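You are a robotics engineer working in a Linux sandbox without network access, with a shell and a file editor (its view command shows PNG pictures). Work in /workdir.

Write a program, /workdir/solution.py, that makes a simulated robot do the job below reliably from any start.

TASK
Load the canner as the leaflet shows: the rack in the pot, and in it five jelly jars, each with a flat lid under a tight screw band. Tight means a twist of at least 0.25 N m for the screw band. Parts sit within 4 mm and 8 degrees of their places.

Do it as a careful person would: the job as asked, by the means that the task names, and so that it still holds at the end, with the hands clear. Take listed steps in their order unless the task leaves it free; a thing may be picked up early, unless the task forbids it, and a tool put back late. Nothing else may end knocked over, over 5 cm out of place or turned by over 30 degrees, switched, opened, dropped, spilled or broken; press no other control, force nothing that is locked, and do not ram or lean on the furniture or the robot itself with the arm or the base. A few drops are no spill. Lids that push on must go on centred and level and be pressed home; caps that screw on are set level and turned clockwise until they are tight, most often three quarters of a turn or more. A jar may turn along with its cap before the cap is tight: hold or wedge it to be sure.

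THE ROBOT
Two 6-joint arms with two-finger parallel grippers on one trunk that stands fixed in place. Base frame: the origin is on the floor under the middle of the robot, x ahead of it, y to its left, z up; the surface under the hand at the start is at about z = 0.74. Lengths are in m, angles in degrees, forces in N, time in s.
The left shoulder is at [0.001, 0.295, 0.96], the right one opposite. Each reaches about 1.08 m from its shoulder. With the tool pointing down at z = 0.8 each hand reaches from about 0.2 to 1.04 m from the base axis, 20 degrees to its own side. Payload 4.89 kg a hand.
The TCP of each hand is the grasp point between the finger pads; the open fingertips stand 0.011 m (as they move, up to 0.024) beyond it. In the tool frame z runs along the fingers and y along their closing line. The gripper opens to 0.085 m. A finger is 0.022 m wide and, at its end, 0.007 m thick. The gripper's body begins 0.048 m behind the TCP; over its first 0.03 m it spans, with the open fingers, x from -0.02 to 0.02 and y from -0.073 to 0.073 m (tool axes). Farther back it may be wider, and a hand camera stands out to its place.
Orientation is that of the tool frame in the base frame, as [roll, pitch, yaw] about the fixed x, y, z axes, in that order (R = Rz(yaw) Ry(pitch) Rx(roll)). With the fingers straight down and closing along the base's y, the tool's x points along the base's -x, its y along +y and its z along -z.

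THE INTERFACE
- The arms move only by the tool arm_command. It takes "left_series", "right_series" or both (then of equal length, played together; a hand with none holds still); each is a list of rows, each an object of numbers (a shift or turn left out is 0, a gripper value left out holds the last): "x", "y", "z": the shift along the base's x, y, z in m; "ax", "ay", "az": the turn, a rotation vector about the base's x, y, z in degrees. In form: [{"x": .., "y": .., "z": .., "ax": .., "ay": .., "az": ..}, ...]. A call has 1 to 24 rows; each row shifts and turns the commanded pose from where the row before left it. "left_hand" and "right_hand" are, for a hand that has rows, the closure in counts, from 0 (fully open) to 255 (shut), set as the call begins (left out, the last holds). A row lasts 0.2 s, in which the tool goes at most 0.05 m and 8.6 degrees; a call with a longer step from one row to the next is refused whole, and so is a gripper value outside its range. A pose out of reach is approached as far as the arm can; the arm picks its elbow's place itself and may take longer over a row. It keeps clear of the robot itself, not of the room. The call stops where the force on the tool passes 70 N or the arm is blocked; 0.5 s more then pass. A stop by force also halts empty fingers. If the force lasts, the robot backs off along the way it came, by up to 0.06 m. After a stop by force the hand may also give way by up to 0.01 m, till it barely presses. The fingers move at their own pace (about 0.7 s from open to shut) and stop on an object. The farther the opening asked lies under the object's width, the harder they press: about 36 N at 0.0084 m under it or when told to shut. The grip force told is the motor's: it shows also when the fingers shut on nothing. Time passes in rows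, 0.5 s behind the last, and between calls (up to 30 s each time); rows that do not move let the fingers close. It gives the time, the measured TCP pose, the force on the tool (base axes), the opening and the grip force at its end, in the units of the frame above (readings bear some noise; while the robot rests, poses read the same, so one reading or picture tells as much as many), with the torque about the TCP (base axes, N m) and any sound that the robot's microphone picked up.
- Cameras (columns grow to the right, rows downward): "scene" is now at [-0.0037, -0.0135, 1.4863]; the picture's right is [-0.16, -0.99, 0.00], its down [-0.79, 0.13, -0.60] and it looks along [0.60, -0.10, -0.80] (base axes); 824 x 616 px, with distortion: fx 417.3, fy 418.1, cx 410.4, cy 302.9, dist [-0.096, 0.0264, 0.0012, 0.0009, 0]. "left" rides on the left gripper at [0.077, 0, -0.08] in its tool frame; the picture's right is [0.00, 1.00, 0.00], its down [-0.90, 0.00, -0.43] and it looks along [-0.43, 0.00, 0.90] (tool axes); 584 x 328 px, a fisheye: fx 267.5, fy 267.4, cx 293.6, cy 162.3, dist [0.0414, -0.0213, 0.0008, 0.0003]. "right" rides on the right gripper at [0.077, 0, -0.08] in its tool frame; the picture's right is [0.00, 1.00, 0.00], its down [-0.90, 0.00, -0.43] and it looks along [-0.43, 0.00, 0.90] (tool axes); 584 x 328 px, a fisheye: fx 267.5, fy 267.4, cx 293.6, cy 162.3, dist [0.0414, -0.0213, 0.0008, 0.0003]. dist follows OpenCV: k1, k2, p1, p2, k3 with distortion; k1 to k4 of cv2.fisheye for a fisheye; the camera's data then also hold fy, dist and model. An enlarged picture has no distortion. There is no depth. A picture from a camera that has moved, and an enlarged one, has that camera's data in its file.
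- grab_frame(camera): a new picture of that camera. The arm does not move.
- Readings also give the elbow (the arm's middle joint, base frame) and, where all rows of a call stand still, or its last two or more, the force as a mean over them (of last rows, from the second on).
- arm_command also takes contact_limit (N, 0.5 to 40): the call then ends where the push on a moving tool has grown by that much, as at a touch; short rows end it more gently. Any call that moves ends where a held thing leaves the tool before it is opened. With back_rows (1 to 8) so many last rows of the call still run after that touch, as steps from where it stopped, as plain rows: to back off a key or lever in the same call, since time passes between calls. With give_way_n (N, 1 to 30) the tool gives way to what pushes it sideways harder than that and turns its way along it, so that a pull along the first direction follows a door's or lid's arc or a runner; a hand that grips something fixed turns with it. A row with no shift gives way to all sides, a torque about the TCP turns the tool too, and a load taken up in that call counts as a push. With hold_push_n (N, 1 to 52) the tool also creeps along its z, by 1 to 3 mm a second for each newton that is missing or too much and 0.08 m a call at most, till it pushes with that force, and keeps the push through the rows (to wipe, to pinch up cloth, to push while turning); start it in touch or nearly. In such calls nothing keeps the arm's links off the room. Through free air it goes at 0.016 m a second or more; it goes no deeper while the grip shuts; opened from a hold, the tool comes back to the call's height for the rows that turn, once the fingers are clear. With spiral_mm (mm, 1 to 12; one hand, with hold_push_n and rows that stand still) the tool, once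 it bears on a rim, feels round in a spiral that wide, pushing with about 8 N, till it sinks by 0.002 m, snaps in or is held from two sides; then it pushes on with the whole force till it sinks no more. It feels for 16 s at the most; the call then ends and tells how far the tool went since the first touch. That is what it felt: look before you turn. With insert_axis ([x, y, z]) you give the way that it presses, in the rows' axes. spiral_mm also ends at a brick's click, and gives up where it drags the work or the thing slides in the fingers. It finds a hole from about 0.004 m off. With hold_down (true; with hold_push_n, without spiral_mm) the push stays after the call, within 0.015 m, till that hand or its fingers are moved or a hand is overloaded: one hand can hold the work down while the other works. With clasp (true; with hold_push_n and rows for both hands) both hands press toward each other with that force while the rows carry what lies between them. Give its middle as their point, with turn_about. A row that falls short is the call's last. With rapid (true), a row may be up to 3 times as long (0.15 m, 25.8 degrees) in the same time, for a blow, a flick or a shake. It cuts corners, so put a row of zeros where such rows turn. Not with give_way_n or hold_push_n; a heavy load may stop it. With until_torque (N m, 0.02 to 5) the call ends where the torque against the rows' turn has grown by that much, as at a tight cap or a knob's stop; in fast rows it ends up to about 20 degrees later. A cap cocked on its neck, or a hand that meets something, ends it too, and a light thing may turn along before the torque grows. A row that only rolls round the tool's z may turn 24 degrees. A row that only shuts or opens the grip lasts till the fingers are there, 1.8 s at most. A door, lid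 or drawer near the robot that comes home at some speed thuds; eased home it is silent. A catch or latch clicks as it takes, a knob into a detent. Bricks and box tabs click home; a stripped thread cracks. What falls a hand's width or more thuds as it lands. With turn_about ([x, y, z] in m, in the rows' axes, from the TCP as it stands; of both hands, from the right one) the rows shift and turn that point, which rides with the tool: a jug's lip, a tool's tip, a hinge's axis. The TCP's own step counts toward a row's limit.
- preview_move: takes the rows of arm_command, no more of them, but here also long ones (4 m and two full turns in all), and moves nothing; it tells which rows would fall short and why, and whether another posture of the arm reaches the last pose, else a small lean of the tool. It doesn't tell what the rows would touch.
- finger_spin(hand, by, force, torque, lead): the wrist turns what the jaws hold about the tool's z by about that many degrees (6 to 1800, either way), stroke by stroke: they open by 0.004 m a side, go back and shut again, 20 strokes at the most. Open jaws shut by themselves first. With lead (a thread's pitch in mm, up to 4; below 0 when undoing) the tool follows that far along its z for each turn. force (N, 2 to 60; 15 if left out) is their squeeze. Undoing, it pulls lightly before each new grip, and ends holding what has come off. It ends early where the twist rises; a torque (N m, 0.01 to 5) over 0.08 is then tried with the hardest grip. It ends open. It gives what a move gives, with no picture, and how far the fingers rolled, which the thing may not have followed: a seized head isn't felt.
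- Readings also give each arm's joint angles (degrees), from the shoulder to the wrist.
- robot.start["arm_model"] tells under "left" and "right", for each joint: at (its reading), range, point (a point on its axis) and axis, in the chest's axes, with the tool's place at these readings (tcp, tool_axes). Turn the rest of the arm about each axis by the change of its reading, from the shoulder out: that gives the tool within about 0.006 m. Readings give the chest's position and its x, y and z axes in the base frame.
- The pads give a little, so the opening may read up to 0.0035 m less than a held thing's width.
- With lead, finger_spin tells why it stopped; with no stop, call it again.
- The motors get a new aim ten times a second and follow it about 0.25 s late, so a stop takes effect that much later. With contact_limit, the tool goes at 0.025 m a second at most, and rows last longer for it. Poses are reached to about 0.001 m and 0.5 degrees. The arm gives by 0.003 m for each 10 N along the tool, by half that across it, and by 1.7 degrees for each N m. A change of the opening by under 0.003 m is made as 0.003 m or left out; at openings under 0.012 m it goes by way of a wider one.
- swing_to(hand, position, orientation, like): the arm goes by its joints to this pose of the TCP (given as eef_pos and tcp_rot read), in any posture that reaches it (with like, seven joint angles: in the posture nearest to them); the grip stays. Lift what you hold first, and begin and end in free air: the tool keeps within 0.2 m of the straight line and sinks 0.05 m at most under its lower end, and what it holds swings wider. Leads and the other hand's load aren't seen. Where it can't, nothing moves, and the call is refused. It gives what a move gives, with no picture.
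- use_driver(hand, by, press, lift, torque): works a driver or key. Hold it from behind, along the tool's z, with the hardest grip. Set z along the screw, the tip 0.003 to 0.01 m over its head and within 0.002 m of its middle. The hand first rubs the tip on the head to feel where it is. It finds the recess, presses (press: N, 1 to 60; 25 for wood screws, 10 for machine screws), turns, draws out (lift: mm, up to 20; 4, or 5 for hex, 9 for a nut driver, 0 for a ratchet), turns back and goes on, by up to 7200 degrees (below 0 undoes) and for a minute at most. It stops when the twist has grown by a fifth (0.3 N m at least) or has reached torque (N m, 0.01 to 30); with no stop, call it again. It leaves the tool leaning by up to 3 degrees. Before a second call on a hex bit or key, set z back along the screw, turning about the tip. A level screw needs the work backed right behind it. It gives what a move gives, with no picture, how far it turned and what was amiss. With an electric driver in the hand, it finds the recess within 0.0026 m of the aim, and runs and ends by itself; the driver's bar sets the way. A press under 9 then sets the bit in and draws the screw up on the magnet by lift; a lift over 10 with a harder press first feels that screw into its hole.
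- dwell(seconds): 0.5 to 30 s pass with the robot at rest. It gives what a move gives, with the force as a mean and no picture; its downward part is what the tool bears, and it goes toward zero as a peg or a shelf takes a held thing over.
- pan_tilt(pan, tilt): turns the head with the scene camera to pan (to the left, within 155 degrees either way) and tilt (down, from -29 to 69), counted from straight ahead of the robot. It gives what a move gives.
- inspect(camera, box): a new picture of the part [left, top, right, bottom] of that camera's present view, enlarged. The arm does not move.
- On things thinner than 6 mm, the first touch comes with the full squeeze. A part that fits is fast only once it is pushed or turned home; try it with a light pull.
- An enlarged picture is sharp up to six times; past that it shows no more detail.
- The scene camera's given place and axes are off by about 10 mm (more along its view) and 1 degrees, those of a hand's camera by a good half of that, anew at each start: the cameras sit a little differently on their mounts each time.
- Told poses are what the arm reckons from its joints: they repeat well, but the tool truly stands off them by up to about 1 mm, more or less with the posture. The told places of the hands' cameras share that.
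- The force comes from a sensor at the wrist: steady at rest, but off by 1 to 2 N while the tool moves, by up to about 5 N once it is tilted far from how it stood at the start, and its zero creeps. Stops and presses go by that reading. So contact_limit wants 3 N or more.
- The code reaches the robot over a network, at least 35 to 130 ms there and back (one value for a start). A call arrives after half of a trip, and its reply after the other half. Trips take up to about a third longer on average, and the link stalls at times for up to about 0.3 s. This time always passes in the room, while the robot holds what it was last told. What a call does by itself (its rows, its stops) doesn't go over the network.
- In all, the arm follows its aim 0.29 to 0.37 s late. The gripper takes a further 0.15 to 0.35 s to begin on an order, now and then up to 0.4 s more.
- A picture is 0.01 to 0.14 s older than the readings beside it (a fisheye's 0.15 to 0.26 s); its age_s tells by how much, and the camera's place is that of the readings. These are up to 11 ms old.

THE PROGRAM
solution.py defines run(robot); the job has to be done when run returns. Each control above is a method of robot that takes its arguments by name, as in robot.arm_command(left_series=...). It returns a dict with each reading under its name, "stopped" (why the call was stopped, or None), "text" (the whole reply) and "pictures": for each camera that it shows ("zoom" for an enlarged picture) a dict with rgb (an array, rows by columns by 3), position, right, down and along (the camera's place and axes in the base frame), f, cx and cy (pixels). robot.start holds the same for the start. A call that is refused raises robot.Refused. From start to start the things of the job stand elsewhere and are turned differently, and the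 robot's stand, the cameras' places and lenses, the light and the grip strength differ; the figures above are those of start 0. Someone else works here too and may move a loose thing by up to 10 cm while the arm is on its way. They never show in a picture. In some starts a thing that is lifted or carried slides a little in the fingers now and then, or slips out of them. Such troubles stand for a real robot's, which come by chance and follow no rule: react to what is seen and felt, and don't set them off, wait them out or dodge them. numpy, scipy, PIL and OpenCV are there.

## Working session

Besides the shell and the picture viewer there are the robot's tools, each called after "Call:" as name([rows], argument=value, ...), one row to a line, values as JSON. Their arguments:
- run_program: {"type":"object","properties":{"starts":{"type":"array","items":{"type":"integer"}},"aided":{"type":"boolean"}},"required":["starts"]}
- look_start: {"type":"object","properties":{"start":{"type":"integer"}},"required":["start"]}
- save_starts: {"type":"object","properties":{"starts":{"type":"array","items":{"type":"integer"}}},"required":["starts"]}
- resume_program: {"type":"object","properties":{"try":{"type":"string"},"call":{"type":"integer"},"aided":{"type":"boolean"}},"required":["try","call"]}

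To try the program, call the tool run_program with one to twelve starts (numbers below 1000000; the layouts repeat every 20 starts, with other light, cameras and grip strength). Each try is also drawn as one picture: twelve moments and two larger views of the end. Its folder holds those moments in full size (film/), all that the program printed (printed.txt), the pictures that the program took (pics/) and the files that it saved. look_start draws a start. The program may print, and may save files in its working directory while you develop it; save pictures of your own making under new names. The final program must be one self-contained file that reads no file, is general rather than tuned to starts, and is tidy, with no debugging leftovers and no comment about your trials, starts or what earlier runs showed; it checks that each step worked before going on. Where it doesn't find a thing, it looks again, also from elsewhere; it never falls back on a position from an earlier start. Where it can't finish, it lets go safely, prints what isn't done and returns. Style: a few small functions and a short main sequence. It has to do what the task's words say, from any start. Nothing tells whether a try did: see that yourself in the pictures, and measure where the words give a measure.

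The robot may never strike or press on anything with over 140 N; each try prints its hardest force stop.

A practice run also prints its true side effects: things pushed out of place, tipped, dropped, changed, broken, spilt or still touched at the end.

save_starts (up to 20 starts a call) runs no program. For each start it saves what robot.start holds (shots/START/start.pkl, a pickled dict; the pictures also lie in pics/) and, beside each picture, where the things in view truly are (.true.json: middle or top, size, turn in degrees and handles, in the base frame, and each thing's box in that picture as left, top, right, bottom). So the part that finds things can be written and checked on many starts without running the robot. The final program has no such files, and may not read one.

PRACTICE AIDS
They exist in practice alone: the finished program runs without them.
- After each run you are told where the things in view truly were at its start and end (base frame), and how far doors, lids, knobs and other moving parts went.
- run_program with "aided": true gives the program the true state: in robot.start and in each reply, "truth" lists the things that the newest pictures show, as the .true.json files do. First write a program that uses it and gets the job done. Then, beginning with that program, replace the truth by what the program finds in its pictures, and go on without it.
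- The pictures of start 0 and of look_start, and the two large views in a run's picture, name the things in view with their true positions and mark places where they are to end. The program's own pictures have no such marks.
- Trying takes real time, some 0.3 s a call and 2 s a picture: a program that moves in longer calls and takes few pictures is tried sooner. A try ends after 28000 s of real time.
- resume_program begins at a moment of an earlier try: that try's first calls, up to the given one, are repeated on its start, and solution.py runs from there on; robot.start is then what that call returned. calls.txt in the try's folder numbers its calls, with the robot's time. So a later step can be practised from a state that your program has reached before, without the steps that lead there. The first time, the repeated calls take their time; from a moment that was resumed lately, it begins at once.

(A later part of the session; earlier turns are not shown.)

```bash
cd /workdir/dev; cat src/a_head.py src/b_vision.py
```

```text
"""Load the canner: rack into the pot, five jars into its rings, a lid and a tight band on each."""
import math
from collections import namedtuple
from contextlib import contextmanager, suppress
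from functools import partial

import cv2
import numpy as np
from scipy import ndimage
from scipy.optimize import differential_evolution, least_squares
from scipy.spatial.transform import Rotation

UP = np.array([0.0, 0.0, 1.0])
STILL = np.zeros(6)
TRAVEL_Z, HIGH_Z, LOOK_Z, UPRIGHT_REACH, WIDE_OPEN = 0.925, 0.995, 1.0, 0.9, 0.0852
POT_RADIUS, PLATE_IN_POT, KNOB_TOP = 0.127, 0.754, 0.884
DOT_PITCH, SEAT_CIRCLE, RING_HEIGHT = 0.013, 0.078, 0.027

# A band is run down by the fingertips on its top, and tightened where both hands meet.
SCREW_OPENING, SEATED_TCP, THREAD_PITCH, STROKE, RUNNING_PUSH = 0.041, 0.8583, 0.004, 320, 17
MEETING, HOLDER_TILT, TIGHT, DEGREES_PER_NM = np.array([0.6, 0.0, 1.04]), 75, 0.34, 5.5
HALF_TURN = 172

# A round thing as the cameras see it, by a circle at height z where it waits. That circle stands out by
# each of the tints (weights on log colours) between two radii, on all but `hidden` of 24 sides.
# Seen from near, its edges show with at least the support `plain`.
Kind = namedtuple('Kind', 'name z tints inside outside hidden plain edges')
# An edge: the tint by which its inner side stands out (None for any), its height above the circle,
# how far it climbs in a turn if it is a thread, and how far from it the two sides are compared.
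Edge = namedtuple('Edge', 'radius tint rise pitch gap', defaults=(None, 0, 0, 0.0005))
RED, BLUE, PALE, GOLD = np.array([[1, -1, 0], [-1, 0, 1], [0, 0.5, 0.5], [-12, 18, -6]])
POT = Kind('pot', 0.841, [2.2 * BLUE], 0.11, 0.145, 8, 0.24, [Edge(POT_RADIUS, BLUE)])
RACK = Kind('rack', 0.750, [4 * BLUE], 0.105, 0.135, 4, None, [])
JAR = Kind('jar', 0.807, [2.8 * RED], 0.016, 0.030, 2, 0.33,
           [Edge(*side, rise, THREAD_PITCH) for side in ((0.0247, -PALE), (0.0263, PALE)) for rise in (0, THREAD_PITCH)])
LID = Kind('lid', 0.764, [4 * BLUE, (0, 0, 3)], 0.014, 0.033, 2, 0.43, [Edge(0.0182, -2 * RED), Edge(0.0192, 2 * RED)])
BAND = Kind('band', 0.756, [GOLD], 0.025, 0.040, 2, 0.7, [Edge(0.0215), Edge(0.027), Edge(0.035, GOLD, gap=0.011)])
CAPPED = BAND._replace(name='capped jar')
RING_EDGES = [Edge(0.0305, rise=RING_HEIGHT), Edge(0.0335, rise=RING_HEIGHT)]
BAND_ROUND_LID = [Edge(0.0205, BLUE, rise=0.005, gap=0.004)]

# A thing that has fallen: the tint that it has on both faces, its thickness, the edges of its top and
# of its underside, and the ratio of their supports below which it lies upside down.
Fallen = namedtuple('Fallen', 'tint thickness top underside ratio')
LID_RIM, SKIRT = [Edge(0.026, 2 * BLUE, gap=gap) for gap in (0.001, 0.004)], [Edge(0.035, GOLD, -0.008, gap=0.011)]
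FALLEN = {'lid': Fallen(10 * BLUE, 0.002, LID_RIM + LID.edges, LID_RIM, 0.68),
          'band': Fallen(GOLD, 0.016, SKIRT + BAND.edges[:2],
                         SKIRT + [Edge(0.027), Edge(0.029), Edge(0.0215, -GOLD, rise=-0.015)], 1.0)}

# How a thing is held: the jaws' opening round it and on it; how far its held point lies beyond the TCP
# and above its circle; its top above that circle. In place: its circle's height, how deep it goes in,
# the push that it takes, and how far off its middle may be. Last, the TCP's height as it is carried.
Grip = namedtuple('Grip', 'opening squeeze depth rise top seated entry push slack travel')
GRIPS = {'rack': Grip(0.060, 0.015, 0.006, 0.121, 0.130, PLATE_IN_POT, 0.087, 4, 0.002, HIGH_Z),
         'jar': Grip(0.072, 0.048, 0.008, -0.010, 0.011, 0.821, 0.029, 4, 0.0025, TRAVEL_Z),
         'lid': Grip(0.062, 0.048, 0.017, -0.001, 0.0, 0.834, 0.004, 4, 0.0015, TRAVEL_Z),
         'band': Grip(0.070, 0.050, 0.014, -0.0045, 0.0, 0.8415, 0.009, 14, math.inf, TRAVEL_Z),
         'capped jar': Grip(0.068, 0.046, 0.011, -0.0045, 0.0, 0.836, 0.029, 4, 0.003, HIGH_Z)}


class Trouble(Exception):
    """A step did not work."""


# ---------------------------------------------------------------- seeing

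class View:
    """A picture with its camera's geometry; mount corrects the camera's told pose."""

    def __init__(self, picture, mount=np.zeros(6)):
        told = Rotation.from_matrix(np.column_stack([picture[k] for k in ('right', 'down', 'along')]))
        self.picture, self.logs = picture, np.log(picture['rgb'].astype(np.float32) + 10)
        self.origin = np.array(picture['position']) + told.apply(mount[:3])
        self.axes = (told * Rotation.from_rotvec(mount[3:])).as_matrix()
        self.focal = np.array([picture['f'], picture.get('fy', picture['f'])])
        self.middle = np.array([picture['cx'], picture['cy']])

    def project(self, points):
        local = (points - self.origin) @ self.axes
        x, y = np.moveaxis(local[..., :2] / np.maximum(local[..., 2:], 1e-3), -1, 0)
        r2, k = x * x + y * y + 1e-12, self.picture.get('dist')
        if self.picture.get('model') == 'fisheye':
            angle = np.arctan(np.sqrt(r2))
            gain = angle * np.polyval([*k[3::-1], 1], angle ** 2) / np.sqrt(r2)
            x, y = x * gain, y * gain
        elif self.picture.get('model'):
            gain = np.polyval([k[4], k[1], k[0], 1], np.minimum(r2, 2.5))
            x, y = (x * gain + 2 * k[2] * x * y + k[3] * (r2 + 2 * x * x),
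                    y * gain + 2 * k[3] * x * y + k[2] * (r2 + 2 * y * y))
        return np.stack([x, y], -1) * self.focal + self.middle

    def colours(self, points):
        """Log colours at a 2-D array of points, NaN outside the picture."""
        return cv2.remap(self.logs, self.project(points).astype(np.float32), None, cv2.INTER_LINEAR,
                         borderValue=[math.nan] * 3)

    def from_above(self, middle, half, step):
        """The level plane through middle as a map: its points and their log colours."""
        ticks = np.arange(-half, half + step / 2, step)
        points = np.stack(np.broadcast_arrays(middle[0] + ticks[:, None], middle[1] + ticks, middle[2]), -1)
        return points, self.colours(points)


def heading(degrees):
    angle = np.radians(degrees)
    return np.stack([np.cos(angle), np.sin(angle), 0 * angle], -1)


def bearing(way):
    return math.degrees(math.atan2(way[1], way[0]))


def apart(a, b):
    return math.hypot(a[0] - b[0], a[1] - b[1])


def at_height(point, z):
    return np.array([point[0], point[1], z])


def spot(view, kind, middle, half):
    """Rough places of things of a kind, best first: circles whose colour stands out on most sides."""
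    step = kind.outside / 16
    points, colours = view.from_above(middle, half + kind.outside, step)
    shades = cv2.GaussianBlur(colours, (5, 5), 1) @ np.float32(kind.tints).T
    shades = np.pad(shades, ((16, 16), (16, 16), (0, 0)), constant_values=math.nan)

    def shifted(offset):
        i, j = 16 + np.rint(offset[:2] / step).astype(int)
        return shades[i:i + len(points), j:j + len(points)]

    contrast = np.nan_to_num([(shifted(way * kind.inside) - shifted(way * kind.outside)).min(-1)
                              for way in heading(np.arange(0, 360, 15))], nan=-1)
    score = np.sort(contrast, 0)[kind.hidden:kind.hidden + 8].mean(0)
    peaks = (score == ndimage.maximum_filter(score, 25)) & (score > LIMIT)
    peaks &= np.linalg.norm(points[..., :2] - middle[:2], axis=-1) < half
    SC[:]=np.sort(score[peaks])[::-1]
    return list(points[peaks][np.argsort(-score[peaks])])
SC=[];LIMIT=1


def edge_support(view, edges, centres, gap, phase=0, axes=np.eye(3)):
    """How well the edges show round each of the centres, from 0 to 1; a thread begins at the phase."""
    turns = np.arange(60) / 60
    ways, support = heading(phase + 360 * turns), 0
    for edge in edges:
        line = edge.radius * ways + np.outer(edge.rise + edge.pitch * turns, UP)
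        inner, outer = (view.colours(centres[:, None] + (line + side * max(gap, edge.gap) * ways) @ axes) for side in (-1, 1))
        step = np.linalg.norm(inner - outer, axis=-1) if edge.tint is None else (inner - outer) @ edge.tint
        support += np.tanh(np.nan_to_num(step).clip(0) / 0.4).mean(1)
    return support / len(edges)


def fit_circle(view, kind, guess, window=0.009, free_height=False):
    """The exact centre of a round thing near guess, from ever finer grids round the best few matches."""
    sight = (guess - view.origin) / (guess - view.origin)[2]

    def best_fit(phase):
        best, spacing, ticks = guess[None], window / 8, range(-8, 9)
        while spacing > 0.00008:
            steps = [(i, j, 0) + k * sight for i in ticks for j in ticks for k in (ticks[::2] if free_height else [0])]
            centres = np.unique((best[:, None] + np.array(steps) * spacing).reshape(-1, 3).round(6), axis=0)
            support = edge_support(view, kind.edges, centres, spacing, phase)
            best, spacing, ticks = centres[np.argsort(-support)[:8]], spacing / 2, range(-2, 3)
        return support.max(), best[0]

    support, centre = max(map(best_fit, range(0, 360, 45) if kind.edges[0].pitch else [0]), key=lambda fit: fit[0])
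    SUP[:]=[support]
    if support < kind.plain:
        raise Trouble(f'the {kind.name} does not show where it should be')
    return centre
SUP=[]


def fit_leaning(views, edges, guess):
    """The support, the centre and the axis of a round thing that may lean, from pictures taken from several sides."""
    def axes(poses):
        return Rotation.from_euler('xy', poses[3:].T, degrees=True).inv().as_matrix()

    def misfits(poses):
        return -np.mean([edge_support(view, edges, guess + poses[:3].T, 0, axes=axes(poses)) for view in views], 0)

    bounds = [(-0.015, 0.015), (-0.015, 0.015), (0.74 - guess[2], 0.775 - guess[2]), (-32, 32), (-32, 32)]
    fit = differential_evolution(misfits, bounds, maxiter=80, popsize=40, tol=0.003, polish=False, seed=0,
                                 vectorized=True, updating='deferred')
    return -fit.fun, guess + fit.x[:3], axes(fit.x)[2]


def rack_dots(view, middle):
    """The dark dots on the rack's plate, whose middle is about there."""
    points, colours = view.from_above(middle, 0.125, 0.0005)
    grey = colours[..., :2].mean(-1)
    dark = np.nan_to_num(cv2.GaussianBlur(grey, (0, 0), 7) - cv2.GaussianBlur(grey, (0, 0), 2.5))
    inside = np.linalg.norm(points - middle, axis=-1) < 0.11
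    i, j = np.nonzero((dark == ndimage.maximum_filter(dark, 13)) & (dark > 0.15) & inside)
    shifts = [(after - before) / (4 * dark[i, j] - 2 * after - 2 * before + 1e-9) for before, after in
              ((dark[i - 1, j], dark[i + 1, j]), (dark[i, j - 1], dark[i, j + 1]))]
    return points[i, j] + 0.0005 * np.column_stack([*shifts, 0 * i])


def seats(centre, yaw):
    return centre + SEAT_CIRCLE * heading(yaw + 72 * np.arange(5))


def dot_grid(dots, middle):
    """The dots that lie on one square grid, and their cells in it as complex numbers."""
    grids = np.array([heading(np.array([angle, angle + 90])).T / (DOT_PITCH * scale)
                      for angle in np.arange(0, 90, 0.5) for scale in np.arange(0.95, 1.055, 0.01)])
    waves = np.exp(2j * math.pi * (dots - middle) @ grids).sum(1)
    best = np.abs(waves).sum(1).argmax()
    cells = (dots - middle) @ grids[best] - np.angle(waves[best]) / (2 * math.pi)
    fits = np.abs(cells - cells.round()).max(1) < 0.2
    return dots[fits], cells[fits].round() @ [1, 1j]


Rack = namedtuple('Rack', 'centre yaw dots pixels')


def fit_rack(view, middle, yaw=None):
    """The rack's centre and a ring's bearing, with its dots in its own axes and in the picture.

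    The grid leaves open which dot is the middle: the rings tell, or else the known middle and yaw."""
    candidates = rack_dots(view, middle)
    dots, cells = dot_grid(candidates, middle)
    if len(dots) < 15 + 0.25 * len(candidates):
        raise Trouble('the rack does not show clearly')
    pitch, origin = np.polyfit(cells, dots @ [1, 1j, 0], 1)
    racks = []
    for cell in (i + 1j * j for i in (-1, 0, 1) for j in (-1, 0, 1)):
        for turn in (1, 1j, -1, -1j):
            centre, own = origin + pitch * cell, (cells - cell) / turn * DOT_PITCH
            racks.append(Rack(np.array([centre.real, centre.imag, middle[2]]), np.angle(pitch * turn, deg=True),
                              np.column_stack([own.real, own.imag, 0 * own.real]), view.project(dots)))
    if yaw is None:
        return max(racks, key=lambda r: edge_support(view, RING_EDGES, seats(r.centre, r.yaw), 0.001).sum())
    return min(racks, key=lambda r: np.linalg.norm(seats(r.centre, r.yaw) - seats(middle, yaw)))


def handle_bearing(view, pot):
    """The line through the pot's two handles: blue bars that stand off its wall."""
    angles = np.arange(0, 360.0)
    bars = pot - 0.015 * UP + np.linspace(-0.028, 0.028, 15)[:, None, None] * heading(angles + 90)
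    inner, bar, outer = (view.colours(bars + r * heading(angles)) @ BLUE for r in (0.140, 0.149, 0.158))
    score = np.nan_to_num((bar - np.maximum(inner, outer)).clip(0).mean(0))
    return angles[ndimage.gaussian_filter1d(score[:180] + score[180:], 3, mode='wrap').argmax()]


def fit_mount(sightings):
    """The camera's mount that explains the rack's dots in several (picture, rack) pairs, and the misfit.

    Each picture may be off by a little more, as the arm stands a little off its told pose."""
    first = sightings[0][1]

    def misfits(x):
        centre, turn, slack = np.append(x[6:8], first.centre[2]), Rotation.from_rotvec(x[8] * UP), x[9:].reshape(-1, 6)
        errors = [View(picture, x[:6] + off).project(centre + turn.apply(rack.dots)) - rack.pixels
                  for (picture, rack), off in zip(sightings, slack)]
        return np.concatenate([*errors, np.vstack([slack, x[:6] / 8]) * np.repeat([200, 50], 3)], axis=None)

    guess = [*np.zeros(6), *first.centre[:2], math.radians(first.yaw), *np.zeros(6 * len(sightings))]
    x = least_squares(misfits, guess, loss='soft_l1', f_scale=0.5, x_scale=0.01, max_nfev=30).x
    FIT[:]=x
    return x[:6], np.abs(x[9:].reshape(-1, 6)[:, :3]).max()
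FIT=[]
```

```bash
cd /workdir/dev; cat src/c_arm.py src/z_dev.py
```

```text
# ---------------------------------------------------------------- moving

def tool_axes(yaw, tilt):
    """Fingers down; at yaw 0 the camera is on the robot's side, and tilt leans the tips toward the yaw."""
    return Rotation.from_euler('ZY', [yaw, 180 - tilt], degrees=True)


class Arm:
    """One arm with its camera. Each move is reckoned from the measured pose."""

    def __init__(self, robot, side):
        self.robot, self.side, self.reply = robot, side, robot.start
        self.sign = 1 if side == 'left' else -1
        self.shoulder = np.array([0.06, 0.42 * self.sign, 0.96])
        self.mount, self.commanded = np.zeros(6), self.axes
        height, width, _ = robot.start['pictures'][side]['rgb'].shape
        self.zoom_box = [width // 2 - 120, height - 240, width // 2 + 120, height]

    def reading(self, name):
        return np.array(self.reply[f'{self.side}_{name}'])

    @property
    def tcp(self):
        return self.reading('eef_pos')

    @property
    def axes(self):
        return Rotation.from_euler('xyz', self.reading('tcp_rot'), degrees=True)

    def azimuth(self, point):
        """The direction of the arm's plane with the hand there; the wrist turns half a turn either way of it."""
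        return bearing(point - self.shoulder) + self.sign * math.degrees(math.asin(0.134 / apart(point, self.shoulder)))

    def stance(self):
        """The tool's yaw, counted as the wrist is wound, and its tilt."""
        _, jaws, fingers = self.axes.as_matrix().T
        plane = self.azimuth(self.tcp)
        yaw = plane + (bearing(jaws) - 90 - plane + 180) % 360 - 180
        return yaw, math.degrees(math.atan2(fingers @ heading(yaw), -fingers[2]))

    def reaches(self, tcp, axes):
        fingers = axes.apply(UP)
        wrist = tcp - 0.242 * fingers
        across = heading(self.azimuth(wrist) + 90)
        link = np.cross(fingers, across)
        return np.linalg.norm(wrist - 0.1 * link / np.linalg.norm(link) + 0.134 * self.sign * across - self.shoulder) < 0.803

    def send(self, rows, opening=None, **options):
        """Play rows of (shift, turn); True if the call ran to its end."""
        if opening is not None:
            options[f'{self.side}_hand'] = round((WIDE_OPEN - opening) / 0.000333)
        series = [dict(zip(('x', 'y', 'z', 'ax', 'ay', 'az'), map(float, row))) for row in rows]
        try:
            self.reply = self.robot.arm_command(**{f'{self.side}_series': series}, **options)
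        except self.robot.Refused as refusal:
            raise Trouble(f'a move was refused ({refusal})') from None
        for row in rows:
            self.commanded = Rotation.from_rotvec(row[3:], degrees=True) * self.commanded
        if self.reply['stopped']:
            self.commanded = self.axes
        return not self.reply['stopped']

    def rows_to(self, points, stance, pace):
        """Rows along straight lines through the points, turning evenly to the stance on the way."""
        path, start = np.array([self.tcp, *points]), np.array(self.stance())
        lengths = np.cumsum([0, *np.linalg.norm(np.diff(path, axis=0), axis=1) + 1e-9])
        count = math.ceil(max(lengths[-1] / pace, np.linalg.norm(stance - start) / 8))
        rows, place, axes = [], self.tcp, self.axes
        for share in np.arange(1, count + 1) / count:
            new_place = np.array([np.interp(share * lengths[-1], lengths, column) for column in path.T])
            new_axes = tool_axes(*(start + share * (stance - start)))
            turn = (new_axes * axes.inv()).as_rotvec(degrees=True)
            rows.append(np.append(new_place - place, turn * min(1, 8.5 / (np.linalg.norm(turn) + 1e-9))))
            place, axes = new_place, new_axes
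        return rows

    def move(self, *points, stance=None, pace=0.045, **options):
        """Go through the points and come to rest; False if the move was stopped."""
        rows = self.rows_to(points, stance or self.stance(), pace) + [STILL]
        return all(self.send(rows[i:i + 24], **options) for i in range(0, len(rows), 24))

    def go(self, *points, **options):
        """A move through free air, which has to arrive."""
        for _ in range(4):
            self.move(*points, **options)
            if np.linalg.norm(self.tcp - points[-1]) < 0.005:
                return
            if np.linalg.norm(self.reading('force')) > 30:
                break
            points = points[-1:]
        raise Trouble(f'the {self.side} hand is held up on its way')

    def rise(self, z=TRAVEL_Z):
        if self.tcp[2] < z - 0.008:
            self.go(self.within_reach(at_height(self.tcp, z), self.stance()))

    def touch(self, point, limit=4, pace=0.005):
        """Go slowly down to the point, or till the hand meets something; the height left."""
        self.move(at_height(point, self.tcp[2] - 0.001), point, pace=pace, contact_limit=limit)
        return self.tcp[2] - point[2]

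    def roll(self, degrees, step, lead=0.0):
        """Turn the tool round its own axis, sinking by the lead for each turn; False if it was stopped."""
        count = int(abs(degrees) / step) + 1
        row = np.append(lead / 360 * UP, self.commanded.apply(-UP)) * degrees / count
        return self.send([row] * count)

    def wind(self, angle):
        """Roll the tool till the wrist's last joint stands at that angle."""
        self.roll(angle - self.reading('joint angles')[-1], 22)

    def slide(self, shift):
        """Shift the tool slowly, however it is turned."""
        self.send([np.append(shift / 4, np.zeros(3))] * 4 + [STILL])

    def jaws(self, opening):
        self.send([STILL], opening)

    def park(self):
        home = np.array([0.45, 0.42 * self.sign, 1.1])
        if np.linalg.norm(self.tcp - home) > 0.01:
            self.rise()
            self.go(home, stance=(0, 0))

    def within_reach(self, point, stance):
        while not self.reaches(point, tool_axes(*stance)):
            point = point - 0.003 * heading(bearing(point - self.shoulder))
        return point

    def look(self, zoom=False):
        if zoom:
            return View(self.robot.inspect(camera=self.side, box=self.zoom_box)['pictures']['zoom'], self.mount)
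        return View(self.robot.grab_frame(camera=self.side)['pictures'][self.side], self.mount)

    def look_from(self, point, z, turn=0, zoom=False):
        """A picture from above the point, or from as near to it as the arm reaches."""
        stance = self.azimuth(point) + turn, 0
        self.rise()
        self.go(self.within_reach(at_height(point, z), stance), stance=stance)
        return self.look(zoom)


def park(arms):
    for arm in arms:
        arm.park()


def share_out(arms, goal, source=None):
    """The arm with the shorter reach to a goal and above all to the source, and the other, which makes room."""
    def reach(arm):
        return max(apart(goal, arm.shoulder), 0 if source is None else apart(source, arm.shoulder) + 0.12)

    chosen, other = sorted(arms, key=reach)
    other.park()
    return chosen, other


# ---------------------------------------------------------------- planning

def fingertips(opening):
    """How far the fingertips stand beyond the TCP."""
    return np.interp(opening, [0.02, 0.045, 0.058, 0.085], [0.024, 0.021, 0.019, 0.011])


def hand_outline(opening):
    """Outer points of the fingers, the camera, the box opposite to it and the wrist, in tool axes."""
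    fingers = [(i * half, j * (opening / 2 + out), fingertips(opening) - back) for i in (-1, 0, 1) for j in (-1, 1)
               for half, out, back in ((0.011, 0.008, 0), (0.011, 0.011, 0.02), (0.014, 0.02, 0.038), (0.02, 0.032, 0.06))]
    camera = [(x, y, -0.073) for x in (0.06, 0.078, 0.095) for y in (-0.02, 0, 0.02)]
    box = [(-0.056, y, -0.085) for y in (-0.03, -0.015, 0, 0.015, 0.03)]
    return np.vstack([fingers, camera, box, 0.06 * heading(np.arange(0, 360, 45)) - 0.22 * UP])


def clearance(points, obstacles):
    """The least room between points and upright tubes (x, y, inner radius, outer radius, top)."""
    x, y, inner, outer, top = np.array(obstacles).T
    distance = np.hypot(points[:, :1] - x, points[:, 1:2] - y)
    return np.max([distance - outer, inner - distance, points[:, 2:] - top], axis=0).min()


def tcp_for(centre, grip, stance):
    """Where the TCP is when it holds a thing whose circle is at centre."""
    return centre + grip.rise * UP - tool_axes(*stance).apply(grip.depth * UP)


def best_yaw(arm, centre, grip, obstacles, tilt, like, axis):
    """(room, yaw) for the roomiest yaw in reach that is square to the thing's axis, among equals the nearest to like."""
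    options = [(-1, -1, like)]
    for yaw in arm.azimuth(centre) + np.arange(-165, 166, 5):
        axes, tcp = tool_axes(yaw, tilt), tcp_for(centre, grip, (yaw, tilt))
        if arm.reaches(at_height(tcp, grip.travel), axes):
            room, skew = clearance(tcp + axes.apply(hand_outline(grip.opening)), obstacles), axis @ heading(yaw + 90)
            options.append((min(room, 0.012) - 0.05 * abs(skew) - 1e-5 * abs(yaw - like), room, yaw))
    return max(options)[1:]


def plan_carry(arm, grip, source, near_source, target, near_target, axis=UP):
    """Stances to take a thing and to set it down, with the least tilt that leaves room at both ends."""
    plans = []
    for tilt in (0, 4, -4, 8, -8, 11, -11, 14, -14, 17, -17, 20):
        room_there, yaw_there = best_yaw(arm, target, grip, near_target, tilt, arm.stance()[0], axis)
        room_here, yaw_here = best_yaw(arm, source, grip, near_source, tilt, yaw_there, axis)
        plans.append((min(room_here, room_there), (yaw_here, tilt), (yaw_there, tilt)))
        if plans[-1][0] > 0.006:
            break
    room, taking, setting = max(plans)
    if room < -0.004:
        raise Trouble('there is no room for the hand')
    return taking, setting


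# ================================================================ development only
import pickle, time, traceback
_LOG = []
_S = dict(truth=[], n=0, arms={}, seen={})
np.set_printoptions(precision=4, suppress=True, linewidth=200)
NAMES = dict(jar='jelly jar', lid='flat lid', band='screw band', pot='canner pot', rack='jar rack')
RISE = dict(jar=JAR.z - 0.779, lid=0.001, band=0.008, pot=0.0505, rack=-0.060)


def P(*a):
    if not _LOG:
        _LOG.append(open('log.txt', 'w'))
    print(*a, file=_LOG[0], flush=True)


def NOTE(*a):
    P('  #', *[x for x in a if not isinstance(x, View)])


def STATE(arm, near):
    """true state round a jar, from a new picture"""
    if not _S['truth']:
        return
    arm.robot.grab_frame(camera=arm.side)
    out, yaws = [], {}
    for name in NAMES:
        T = [t for t in _S['truth'] if t['name'] == NAMES[name]]
        if T:
            t = min(T, key=lambda t: apart(t['centre'], near))
            if name in ('pot', 'rack') or apart(t['centre'], near) < 0.02:
                out.append('%s %s y%d t%d' % (name, t['centre'], t['yaw'], t['tilt'])); yaws[name] = t['yaw']
    P('   TRUE', ' | '.join(out), 'REL %d' % ((yaws['band'] - yaws['jar'] + 180) % 360 - 180) if 'band' in yaws and 'jar' in yaws else '')


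def truth_near(name, p):
    name = 'band' if name == 'capped jar' else name
    T = [t for t in _S['truth'] if t['name'] == NAMES[name]]
    if not T:
        return None, None
    t = min(T, key=lambda t: np.linalg.norm(np.array(t['centre']) + RISE[name] * UP - p))
    return np.array(t['centre']) + RISE[name] * UP, t


class Spy:
    def __init__(s, robot):
        s._r, s.start, s.Refused, s._n, s._last = robot, robot.start, robot.Refused, 0, robot.start
        _S['truth'] = robot.start.get('truth') or []

    def __getattr__(s, name):
        def call(**kw):
            s._n += 1
            if s._last['clock'] > 1150: raise RuntimeError('dev time guard')
            r = getattr(s._r, name)(**kw)
            if r.get('truth'):
                _S['truth'] = r['truth']
            if name in ('grab_frame', 'inspect'):
                pic = dict(list(r['pictures'].values())[0])
                pic['rgb'] = cv2.imencode('.png', pic['rgb'])[1]
                side = kw['camera']
                arm = _S['arms'].get(side)
                stack = [f.name for f in traceback.extract_stack()[:-1] if f.name[0] != '_' and f.name not in ('<module>', 'retry', 'run', 'look', 'run_path')][-3:]
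                pickle.dump(dict(pic=pic, truth=r.get('truth'), cam=side, zoom=name == 'inspect', stack=stack, mount=arm and arm.mount,
                                 p=s._last.get(side + '_eef_pos'), rot=s._last.get(side + '_tcp_rot'), w=s._last.get(side + '_width')),
                            open('v%04d.pkl' % s._n, 'wb'))
                P('%4d' % s._n, 'PIC', side, name[:4], '/'.join(stack))
            else:
                s._last = r
                for side in ('left', 'right'):
                    if side + '_series' in kw or kw.get('hand') == side:
                        g = lambda k: r.get(side + '_' + k)
                        arm = _S['arms'].get(side)
                        rows = kw.get(side + '_series', [])
                        aim = arm.tcp + np.sum([[w.get(k, 0) for k in 'xyz'] for w in rows] + [[0, 0, 0]], 0) if arm else 0
                        opt = {k.replace(side + '_', ''): v for k, v in kw.items() if not k.endswith('series')}
                        ex = [k[:70] for k in r if 'reach' in k or 'sound' in k or 'heard' in k]
                        P('%4d %6.1f' % (s._n, r['clock']), side[0], len(rows), opt or '', g('eef_pos'), 'd', np.round((g('eef_pos') - aim) * 1000, 1), g('tcp_rot'),
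                          'F', g('mean force') or g('force'), 'T', g('wrist_torque'), 'w', g('width'), g('gripper_force'), (r['stopped'] or '')[:100], ex or '',
                          [r[k] for k in r if 'sound' in k] or '')
            return r
        return call


_init = Arm.__init__


def _init2(self, robot, side):
    if side not in robot.start['pictures']:
        robot.start['pictures'][side] = robot.grab_frame(camera=side)['pictures'][side]
    _init(self, robot, side)
    _S['arms'][side] = self


Arm.__init__ = _init2
_fit_circle, _fit_rack, _fit_mount, _handles = fit_circle, fit_rack, fit_mount, handle_bearing
OVERRIDE = set()


def fit_circle(view, kind, guess, **o):
    try:
        c = _fit_circle(view, kind, guess, **o)
    except Trouble:
        P('     fit', kind.name, 'FAILS near', guess, 'sup %.2f' % SUP[0])
        raise
    t, info = truth_near(kind.name, guess if c is None else c)
    err = ''
    if t is not None and c is not None:
        a = bearing(c - view.origin)
        err = 'err(away,side,z) %s tilt %s' % (np.round(np.array([heading(a), heading(a + 90), UP]) @ (c - t) * 1000, 1), info['tilt'])
    P('     fit', kind.name, o or '', c, 'sup %.2f' % SUP[0], 'spot', np.round(SC[:1], 2), err)
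    if t is not None and kind.name in OVERRIDE and np.linalg.norm(t - guess) < 0.02:
        return t if o.get('free_height') else at_height(t, guess[2])
    return c


def fit_rack(view, middle, yaw=None):
    try:
        r = _fit_rack(view, middle, yaw)
    except Trouble:
        P('     fit rack FAILS')
        raise
    t, info = truth_near('rack', middle)
    if r is None:
        P('     fit rack None')
    else:
        P('     fit rack', r.centre, '%.1f' % r.yaw, len(r.dots), '' if t is None else 'err %s %.1f' % (np.round((r.centre - t) * 1000, 1), (r.yaw - info['yaw'] - 90 + 36) % 72 - 36))
    return r


def fit_mount(s):
    m, e = _fit_mount(s)
    P('     mount', np.round(m[:3] * 1000, 1), np.round(np.degrees(m[3:]), 2), 'misfit %.1f' % (e * 1000))
    return m, e


def handle_bearing(view, pot):
    a = _handles(view, pot)
    t, info = truth_near('pot', pot)
    P('     handles', a, '' if t is None else 'err %.0f' % ((a - info['yaw'] + 90) % 180 - 90))
    return a


_run = run


def run(robot):
    t0 = time.time()
    try:
        (globals().get('experiment') or _run)(Spy(robot))
    except Exception:
        P(traceback.format_exc())
        print(traceback.format_exc()[-300:])
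    P('real time', time.time() - t0, 'cpu', time.process_time())
```

```bash
cd /workdir/dev; cat src/d_job.py
```

```text
# ---------------------------------------------------------------- finding

def overviews(arms):
    """Pictures of the table, each from another place than the one before."""
    robot = arms[0].robot
    pan, tilt = robot.start['head pan, tilt']
    park(arms)
    for turn in (0, 25, -25):
        robot.pan_tilt(pan=pan + turn, tilt=tilt)
        yield View(robot.grab_frame(camera='scene')['pictures']['scene'])
    for arm in arms:
        for x, y in ((0.45, 0.45), (0.7, 0.45), (0.7, 0.12), (0.45, 0.12)):
            yield arm.look_from(np.array([x, y * arm.sign, 0]), 1.1)
        arm.park()


def waiting(view, kind, middle, half, pot=None):
    """Things of a kind on the table, but for those that are seen through the pot's mouth."""
    def in_pot(p):
        return pot is not None and apart(p + (view.origin - p) * (POT.z - p[2]) / (view.origin[2] - p[2]), pot) < 0.122

    return [p for p in spot(view, kind, at_height(middle, kind.z), half) if 0.28 < p[0] < 1.1 and not in_pot(p)]


def search(arms, kind, pot=None):
    """Roughly where things of that kind wait, the plainest first."""
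    for view in overviews(arms):
        found = waiting(view, kind, (0.7, 0), 0.85, pot)
        if found:
            return found
    raise Trouble(f'no {kind.name} is to be seen')


def nearest(view, kind, guess, pot=None):
    found = waiting(view, kind, guess, 0.16, pot)
    if not found:
        raise Trouble(f'the {kind.name} is not where it was')
    return min(found, key=lambda p: apart(p, guess))


def calibrate(arm, middle):
    """Find how the hand's camera sits, from views of the rack at several turns of the wrist."""
    sightings, across = [], heading(arm.azimuth(middle) + 90)
    for z, turn, aside in ((LOOK_Z, 0, 0.06), (TRAVEL_Z, 75, 0), (TRAVEL_Z, -75, 0), (TRAVEL_Z, 0, -0.05)):
        view = arm.look_from(middle + aside * across, z, turn)
        sightings.append((view.picture, fit_rack(view, middle)))
    mount, misfit = fit_mount(sightings)
    if misfit > 0.002:
        raise Trouble('the views of the rack do not agree')
    arm.mount = mount


class Canner:
    """What is known of the pot, of the rack in it, and of the pegs that lids were taken from."""

    def __init__(self):
        self.pot = self.handles = self.rack = None
        self.pegs = []

    def see_pot(self, view, guess):
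        self.pot = fit_circle(view, POT, nearest(view, POT, guess), window=0.015)
        self.handles = handle_bearing(view, self.pot)

    def survey(self, arm):
        """Measure the pot and the rack anew, with the handles at the picture's sides or else from another side."""
        across = (self.handles - arm.azimuth(self.pot)) % 180 - 90
        for turn in (across, across - math.copysign(70, across), across + math.copysign(70, across)):
            view = arm.look_from(self.pot, LOOK_Z, turn)
            with suppress(Trouble):
                self.see_pot(view, self.pot)
                self.rack = fit_rack(view, at_height(self.pot, PLATE_IN_POT), self.rack and self.rack.yaw)
                return
        raise Trouble('the pot with the rack in it is not to be seen')

    def track(self, view):
        """Measure the rack anew, in a pot that has to stand where it stood."""
        pot = fit_circle(view, POT, self.pot)
        self.rack = fit_rack(view, at_height(pot, PLATE_IN_POT), self.rack.yaw)

    def seat(self, number, kind):
        """Where the circle of a thing of that kind belongs in a ring."""
        return at_height(seats(self.rack.centre, self.rack.yaw)[number], GRIPS[kind.name].seated)

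    def obstacles(self):
        handles = [self.pot + side * 0.125 * heading(self.handles) for side in (-1, 1)]
        return [(*self.pot[:2], -1, POT_RADIUS, POT.z), *((*h[:2], -1, 0.04, POT.z) for h in handles)]

    def obstacles_inside(self, number):
        others = np.delete(seats(self.rack.centre, self.rack.yaw), number, axis=0)
        return [(*self.pot[:2], 0.1205, POT_RADIUS, POT.z), (*self.rack.centre[:2], -1, 0.014, KNOB_TOP),
                *((*other[:2], -1, 0.03, POT.z) for other in others)]


# ---------------------------------------------------------------- handling

def retry(step, arms, *args, again=None):
    """Do a step; if it fails, take the hands away and begin anew, with `again` if that is given."""
    for tries_left in reversed(range(5)):
        try:
            return step(arms, *args)
        except Trouble as trouble:
            NOTE('trouble', step.__name__, trouble)
            if not tries_left:
                raise
            print(f'Trying again: {trouble}.')
            park(arms)
            step = again or step


def holds(arm, grip):
    return arm.reading('width') > grip.squeeze + 0.0012 and arm.reading('gripper_force') > 1


def hover(centre, grip, stance):
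    """The TCP with the fingertips a little above the thing."""
    return tcp_for(centre, grip, stance) + (grip.top - grip.rise + 0.014) * UP


def grasp(arm, kind, centre, stance):
    """Go down round the thing and shut the jaws on it."""
    grip = GRIPS[kind.name]
    arm.go(hover(centre, grip, stance), stance=stance, opening=grip.opening)
    if arm.touch(tcp_for(centre, grip, stance)) > 0.003:
        raise Trouble(f'the fingers met something beside the {kind.name}')
    arm.jaws(grip.squeeze)
    if not holds(arm, grip):
        arm.jaws(grip.opening)
        raise Trouble(f'the jaws missed the {kind.name}')


def carry(arm, kind, *points, **options):
    """Move with the thing in the jaws, and make sure that it is still there."""
    grip = GRIPS[kind.name]
    if not arm.move(*points, **options) and holds(arm, grip):
        arm.go(points[-1], **options)
    if not holds(arm, grip):
        raise Trouble(f'the {kind.name} slipped out')


@contextmanager
def holding(arm, kind):
    """Lift what has been grasped and let go of it at the end: where it came from, if there is trouble."""
    grip, home, stance = GRIPS[kind.name], arm.tcp, arm.stance()
    try:
        carry(arm, kind, at_height(home, grip.travel))
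        yield
    except Trouble:
        if holds(arm, grip):
            arm.rise(grip.travel)
            arm.go(at_height(home, grip.travel), stance=stance)
            arm.touch(home - 0.004 * UP)
        raise
    finally:
        arm.jaws(grip.opening)
        arm.rise()


@contextmanager
def held_by(holder, arm, kind, point, tilt, wound=0):
    """The other hand comes from the side and holds the thing, too, with its TCP at that point."""
    grip, stance = GRIPS[kind.name], (holder.azimuth(MEETING), tilt)
    back = tool_axes(*stance).apply(-0.075 * UP)
    holder.go(point + back, stance=stance, opening=WIDE_OPEN)
    holder.wind(wound)
    try:
        holder.slide(point - holder.tcp)
        holder.jaws(grip.squeeze)
        if not (holds(arm, grip) and holds(holder, grip)):
            raise Trouble(f'the hands do not both hold the {kind.name}')
        yield
    finally:
        holder.jaws(WIDE_OPEN)
        holder.slide(back)
        holder.wind(0)
        holder.park()


def take_anew(arm, holder, kind, level, upside_down, tilt):
    """Give a thing that is level at the first tilt to the other hand, to be turned top up, and take it at the second."""
    grip, ahead = GRIPS[kind.name], holder.azimuth(MEETING)
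    yaw, middle = ahead - 90 * arm.sign, MEETING - FALLEN[kind.name].thickness / 2 * UP
    giving, taking = (yaw, level + (180 - HALF_TURN) * upside_down), (yaw, tilt)
    carry(arm, kind, tcp_for(MEETING, grip, giving), stance=giving)
    with held_by(holder, arm, kind, middle - 0.012 * heading(ahead), 90, -HALF_TURN * arm.sign * upside_down):
        arm.jaws(grip.opening)
        arm.slide(arm.axes.apply(-0.04 * UP))
        arm.go(tcp_for(MEETING, grip, taking) + 0.1 * UP, stance=taking)
        holder.wind(0)
        arm.go(hover(MEETING, grip, taking) + 0.015 * UP)
        centre = MEETING
        with suppress(Trouble):
            centre = fit_circle(arm.look(zoom=True), kind, MEETING, free_height=True)
        STATE(arm, centre)
        grasp(arm, kind, centre, taking)


# ---------------------------------------------------------------- the rack

def ring_bearing(canner, arms):
    """As in the leaflet a ring lies midway between the handles: on the far side, unless that is out of reach."""
    def all_in_reach(yaw):
        return all(any(apart(seat, arm.shoulder) < UPRIGHT_REACH for arm in arms) for seat in seats(canner.pot, yaw))

    far = (canner.handles + 180) % 180 - 90
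    return far if all_in_reach(far) else far + 180


def plan_rack(arm, rack, canner, ring):
    """Stances to take the rack and to set it into the pot with a ring at that bearing."""
    grip = GRIPS['rack']
    yaw_here = arm.azimuth(rack.centre)
    aligned = yaw_here + ring - rack.yaw
    yaw_there = aligned + 72 * round((arm.azimuth(canner.pot) - aligned) / 72)
    for tilt in range(0, 25, 2):
        ends = (rack.centre, (yaw_here, tilt)), (canner.pot, (yaw_there, tilt))
        if all(arm.reaches(at_height(tcp_for(c, grip, s), grip.travel), tool_axes(*s)) for c, s in ends):
            return ends[0][1], ends[1][1]
    raise Trouble('the rack is out of reach')


def load_rack(arms, canner):
    grip = GRIPS['rack']
    pot = search(arms, POT)[0]
    guess = search(arms, RACK, pot)[0]
    arm, _ = share_out(arms, pot, guess)
    pot_picture = arm.look_from(pot, LOOK_Z).picture
    view = arm.look_from(guess, LOOK_Z)
    rack = fit_rack(view, nearest(view, RACK, guess, pot))
    calibrate(arm, rack.centre)
    canner.see_pot(View(pot_picture, arm.mount), pot)
    ring = ring_bearing(canner, arms)
    for _ in range(4):
        taking, _ = plan_rack(arm, rack, canner, ring)
        arm.go(at_height(tcp_for(rack.centre, grip, taking), TRAVEL_Z), stance=taking, opening=grip.opening)
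        view, before = arm.look(), rack.centre
        rack = fit_rack(view, nearest(view, RACK, before, pot))
        if apart(rack.centre, before) < 0.005:
            break
    taking, setting = plan_rack(arm, rack, canner, ring)
    grasp(arm, RACK, rack.centre, taking)
    with holding(arm, RACK):
        goal = tcp_for(at_height(canner.pot, grip.seated), grip, setting)
        carry(arm, RACK, at_height(goal, grip.travel), stance=setting)
        if arm.touch(goal + (grip.entry - 0.005) * UP) > 0.003:
            raise Trouble('the rack met the rim')
        carry(arm, RACK, goal + 0.02 * UP)
        arm.touch(goal - 0.004 * UP)


def calibrate_others(arms, canner):
    """Find how the camera sits on a hand that has not seen the rack yet."""
    for arm in arms:
        if not arm.mount.any():
            park(arms)
            calibrate(arm, at_height(canner.pot, PLATE_IN_POT))


def centre_rack(arms, canner):
    """See that the rack sits in the middle of the pot and in line with its handles; else move it by its knob."""
    grip, (arm, _) = GRIPS['rack'], share_out(arms, canner.pot)
    for _ in range(4):
        canner.survey(arm)
        askew = (canner.rack.yaw - canner.handles + 90 + 18) % 36 - 18
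        NOTE('rack off', canner.rack.centre - canner.pot, askew)
        if apart(canner.rack.centre, canner.pot) < grip.slack and abs(askew) < 3:
            return
        stance = arm.azimuth(canner.pot), 0
        arm.go(at_height(canner.rack.centre, TRAVEL_Z), stance=stance, opening=grip.opening)
        grasp(arm, RACK, canner.rack.centre, stance)
        goal = arm.tcp + at_height(canner.pot - canner.rack.centre, 0)
        for _ in range(3):
            arm.move(goal, stance=(stance[0] - askew, 0), pace=0.002)
        arm.jaws(grip.opening)
    raise Trouble('the rack does not stay in the middle of the pot')


# ---------------------------------------------------------------- jars, lids and bands

def surroundings(view, kind, centre, canner):
    """What stands round a thing that is to be picked up; the leaflet stands behind the lids."""
    tubes = canner.obstacles() + [(*peg[:2], -1, 0.016, LID.z) for peg in canner.pegs]
    tubes += [(centre[0] + 1.08, centre[1], -1, 1.0, 1.05)] if kind is LID else []
    for other in (JAR, LID, BAND) if view else ():
        tubes += [(*p[:2], -1, 0.03, other.z + GRIPS[other.name].top)
                  for p in waiting(view, other, centre, 0.16, canner.pot) if apart(p, centre) > 0.04]
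    return tubes


def go_above(arm, grip, centre, stance):
    arm.rise()
    arm.go(at_height(tcp_for(centre, grip, stance), TRAVEL_Z), stance=stance, opening=grip.opening)


def approach(arm, kind, centre, canner, number):
    """Go close above a thing that waits about there; its exact place and the stances to take and to set it."""
    grip, upright = GRIPS[kind.name], kind if kind is JAR else kind._replace(plain=0.75)

    def plan(view):
        return plan_carry(arm, grip, centre, surroundings(view, kind, centre, canner),
                          canner.seat(number, kind), canner.obstacles_inside(number))

    taking, _ = plan(None)
    for _ in range(3):
        go_above(arm, grip, centre, taking)
        view = arm.look()
        centre = nearest(view, kind, centre, canner.pot)
        taking, setting = plan(view)
        NOTE('plan', kind.name, number, centre, np.round(taking), np.round(setting))
        if apart(tcp_for(centre, grip, taking), arm.tcp) > 0.03 or abs(taking[0] - arm.stance()[0]) > 15:
            go_above(arm, grip, centre, taking)
        arm.go(hover(centre, grip, taking) + 0.015 * UP, stance=taking)
        with suppress(Trouble):
            centre = fit_circle(arm.look(zoom=True), upright, centre)
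            canner.pegs += [centre] if kind is LID else []
            return centre, taking, setting
    raise Trouble(f'the {kind.name} does not stay in its place')


def find_fallen(arm, kind, guesses):
    """The centre and the axis of the first thing that is truly there, and whether it lies upside down."""
    fallen = FALLEN[kind.name]
    for guess in guesses:
        views = [arm.look_from(guess, 0.87, turn, zoom=True) for turn in (-50, 50)]
        top, underside = (fit_leaning(views, edges, guess) for edges in (fallen.top, fallen.underside))
        upside_down = top[0] < fallen.ratio * underside[0]
        support, centre, axis = underside if upside_down else top
        NOTE('fallen', guess, '%.2f %.2f' % (top[0], underside[0]), centre, 'lean %.0f' % math.degrees(math.acos(axis[2])), upside_down)
        if support > 0.68:
            return centre, axis, upside_down
    raise Trouble(f'the {kind.name} is not to be found')


def approach_fallen(arm, holder, kind, near, canner, number):
    """The same for a lid or a band that lies askew or upside down near there, and the step that puts it right."""
    grip, seat, inside = GRIPS[kind.name], canner.seat(number, kind), canner.obstacles_inside(number)
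    view, any_face = arm.look_from(near, LOOK_Z), kind._replace(z=BAND.z, tints=[FALLEN[kind.name].tint])
    centre, axis, upside_down = find_fallen(arm, kind, waiting(view, any_face, near, 0.16, canner.pot)[:4])
    centre, around = centre + 0.018 * at_height(axis, 0), surroundings(view, kind, centre, canner)
    taking, _ = plan_carry(arm, grip, centre, around, centre, around, axis)
    setting, _ = plan_carry(arm, grip, seat, inside, seat, inside)
    NOTE('plan fallen', np.round(taking), np.round(setting))
    level = taking[1] + math.degrees(math.asin(axis @ heading(taking[0])))
    go_above(arm, grip, centre, taking)
    return centre, taking, setting, lambda: take_anew(arm, holder, kind, level, upside_down, setting[1])


def round_knob(start, end, knob, z):
    """Waypoints at that height that keep a hanging jar off the rack's knob."""
    start, end, knob = (at_height(p, z) for p in (start, end, knob))
    closest = min(np.linspace(start, end, 50), key=lambda p: apart(p, knob))
    if apart(closest, knob) > 0.06 or z >= HIGH_Z:
        return [end]
    side = heading(bearing(end - start) + 90)
    return [knob + math.copysign(0.08, side @ (closest - knob)) * side, end]


def seen_in_place(view, kind, canner, number):
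    """Where a thing of that kind truly is in a ring; for a band, where the lid shows through it."""
    shown = JAR if kind is JAR else LID
    centre = fit_circle(view, shown, canner.seat(number, shown))
    if kind is not shown:
        NOTE('banded', edge_support(view, BAND_ROUND_LID, centre[None], 0))
    if kind is not shown and edge_support(view, BAND_ROUND_LID, centre[None], 0) < 0.55:
        raise Trouble('there is no band on the lid')
    return at_height(centre, GRIPS[kind.name].seated)


def set_down(arm, kind, canner, number, stance):
    """Bring the held thing into its ring or onto its jar, feeling about if it bears on an edge; where it belongs."""
    grip, target = GRIPS[kind.name], canner.seat(number, kind)
    offset = target - tcp_for(target, grip, stance)
    carry(arm, kind, *round_knob(arm.tcp, target - offset, canner.rack.centre, grip.travel), stance=stance)
    close_up = arm.look(zoom=True)
    held = fit_circle(close_up, kind, arm.tcp + offset - 0.002 * UP, free_height=True) - arm.tcp
    NOTE('in hand', np.round((held - offset) * 1000, 1))
    if kind is JAR or kind is CAPPED:
        canner.track(arm.look())
        target = canner.seat(number, kind)
    else:
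        target = at_height(seen_in_place(close_up, JAR if kind is LID else LID, canner, number), grip.seated)
    goal, home = target - held, max(0.4 * grip.entry, 0.0035)
    carry(arm, kind, goal + (grip.entry + 0.005) * UP)
    arm.touch(goal - 0.006 * UP, grip.push, pace=0.003)
    NOTE('left', np.round((arm.tcp - goal) * 1000, 1))
    if arm.tcp[2] > goal[2] + home:
        arm.send([STILL] * 2, hold_push_n=10, spiral_mm=3, insert_axis=[0, 0, -1])
        NOTE('spiral', np.round((arm.tcp - goal) * 1000, 1))
    if arm.tcp[2] > goal[2] + home:
        raise Trouble(f'the {kind.name} does not go into its place')
    return target


def settle(arm, kind, canner, number, centre, taking, setting, meanwhile=None):
    """Take the thing at centre to its ring, and set it anew till it is seen to sit well."""
    for _ in range(3):
        grasp(arm, kind, centre, taking)
        with holding(arm, kind):
            if meanwhile:
                meanwhile()
            target = set_down(arm, kind, canner, number, setting)
        centre, taking, meanwhile = seen_in_place(arm.look(zoom=True), kind, canner, number), setting, None
        NOTE('placed', np.round((centre - target) * 1000, 1)); STATE(arm, centre)
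        if apart(centre, target) < GRIPS[kind.name].slack:
            return
    raise Trouble(f'the {kind.name} does not stay in its place')


def resettle(arm, kind, canner, number, meanwhile=None):
    """Lift a thing that is at its ring already, and set it down again."""
    grip, seat, inside = GRIPS[kind.name], canner.seat(number, kind), canner.obstacles_inside(number)
    stance, _ = plan_carry(arm, grip, seat, inside, seat, inside)
    NOTE('plan', kind.name, number, np.round(stance))
    go_above(arm, grip, seat, stance)
    centre = seen_in_place(arm.look(zoom=True), kind, canner, number)
    settle(arm, kind, canner, number, centre, stance, stance, meanwhile)


def place(arms, kind, canner, number, stock):
    """Fetch a thing for a ring from the next place in stock; if it is lost on the way, its place is looked at last."""
    stock += [] if stock else search(arms, kind, canner.pot)
    guess = stock.pop(0)
    arm, holder = share_out(arms, canner.seat(number, kind), guess)
    try:
        centre, *plan = approach(arm, kind, guess, canner, number)
    except Trouble:
        if kind is JAR:
            raise
        centre, *plan = approach_fallen(arm, holder, kind, guess, canner, number)
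    stock.append(centre)
    settle(arm, kind, canner, number, centre, *plan)
    stock.pop()


def place_again(arms, kind, canner, number, stock):
    """After a mishap, see first how the canner stands and whether the thing has come to its ring all the same."""
    arm, _ = share_out(arms, canner.seat(number, kind))
    canner.survey(arm)
    view = arm.look_from(canner.seat(number, kind), TRAVEL_Z, zoom=True)
    try:
        seen_in_place(view, kind, canner, number)
    except Trouble:
        return place(arms, kind, canner, number, stock)
    if kind is not BAND:
        resettle(arm, kind, canner, number)


# ---------------------------------------------------------------- screwing

def press(arm, push, unloaded):
    """Bring the downward push to that force, offsetting how the wrist gives outward under it."""
    plane = arm.azimuth(arm.tcp)
    per_newton = np.append(-0.000085 * heading(plane) - 0.00045 * UP, 0.03 * heading(plane + 90))
    for _ in range(3):
        missing = push - arm.reading('force')[2] + unloaded
        if abs(missing) < 4 or not arm.send([per_newton * missing]):
            break


def run_down(arm, canner, number):
    """Turn a band down its thread with the fingertips on its top; round it they have no room to turn."""
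    view = arm.look_from(canner.seat(number, BAND), TRAVEL_Z, STROKE / 2, zoom=True)
    seated = at_height(seen_in_place(view, BAND, canner, number), SEATED_TCP)
    wound = arm.azimuth(seated) + STROKE / 2
    for slack in (0.001, 0.001, 0.0015, 0.002):
        arm.go(seated + 0.012 * UP, stance=(wound, 0), opening=SCREW_OPENING)
        unloaded = arm.reading('force')[2]
        height = arm.touch(seated - 0.003 * UP) - 0.003
        turn = np.clip(360 * height / THREAD_PITCH + 60, 60, STROKE)
        press(arm, RUNNING_PUSH, unloaded)
        arm.roll(-turn, 20, THREAD_PITCH)
        is_down = turn < STROKE and arm.tcp[2] < SEATED_TCP + slack
        NOTE('height', round(height * 1000, 1), 'left', round((arm.tcp[2] - SEATED_TCP) * 1000, 1), 'twist', arm.reading('wrist_torque')[2])
        press(arm, 0, unloaded)
        arm.rise(SEATED_TCP + 0.015)
        STATE(arm, seated)
        if is_down:
            return
        arm.roll(wound - arm.stance()[0], 22)
    raise Trouble('a band does not run down its thread')


def turn_tight(arm):
    """Turn the held band clockwise till it resists, and on by as much as the wrist then sprang back."""
    degree, axis = -np.append(THREAD_PITCH / 360 * UP, UP), at_height(MEETING - arm.tcp, 0).tolist()
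    unloaded = arm.reading('wrist_torque')[2]
    arm.send([2 * degree] * 24, until_torque=TIGHT, turn_about=axis)
    NOTE('twist', arm.reply['stopped'], arm.reading('wrist_torque'))
    if 'torque' not in (arm.reply['stopped'] or ''):
        raise Trouble('a band does not take the twist')
    for _ in range(3):
        missing = TIGHT - arm.reading('wrist_torque')[2] + unloaded
        if missing < 0.04:
            break
        arm.send([DEGREES_PER_NM * missing * degree], turn_about=axis)
        NOTE('top up', arm.reading('wrist_torque')[2] - unloaded)
    STATE(arm, MEETING)


def twist(arm, holder):
    """Bring the jar to the other hand, which holds its body while the band is turned tight."""
    grip = GRIPS[CAPPED.name]
    stance = arm.azimuth(MEETING) - 110 * arm.sign, arm.stance()[1]
    carry(arm, CAPPED, tcp_for(MEETING, grip, stance), stance=stance)
    with held_by(holder, arm, CAPPED, MEETING - 0.046 * UP - 0.004 * heading(holder.azimuth(MEETING)), HOLDER_TILT):
        turn_tight(arm)


def screw_on(arms, canner, number):
    arm, holder = share_out(arms, canner.seat(number, BAND))
    run_down(arm, canner, number)
    resettle(arm, CAPPED, canner, number, meanwhile=lambda: twist(arm, holder))


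def screw_on_again(arms, canner, number):
    canner.survey(share_out(arms, canner.pot)[0])
    screw_on(arms, canner, number)


# ---------------------------------------------------------------- the job

def put_rack(arms, canner):
    for step in (load_rack, calibrate_others, centre_rack):
        retry(step, arms, canner)


def put_five(kind, arms, canner):
    stock = []
    for number in range(5):
        retry(place, arms, kind, canner, number, stock, again=place_again)


def tighten_bands(arms, canner):
    for number in range(5):
        retry(screw_on, arms, canner, number, again=screw_on_again)


def run(robot):
    arms, canner = (Arm(robot, 'left'), Arm(robot, 'right')), Canner()
    steps = [('rack into the pot', put_rack),
             ('jars into the rack', partial(put_five, JAR)),
             ('lids onto the jars', partial(put_five, LID)),
             ('bands onto the lids', partial(put_five, BAND)),
             ('bands tight', tighten_bands),
             ('rack checked', partial(retry, centre_rack))]
    try:
        while steps:
            steps[0][1](arms, canner)
            print('Done:', steps.pop(0)[0])
    except Trouble as trouble:
        print(f'Stopped: {trouble}. Not done:', ', '.join(name for name, _ in steps))
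    for arm in arms:
        with suppress(Trouble):
            arm.park()
```

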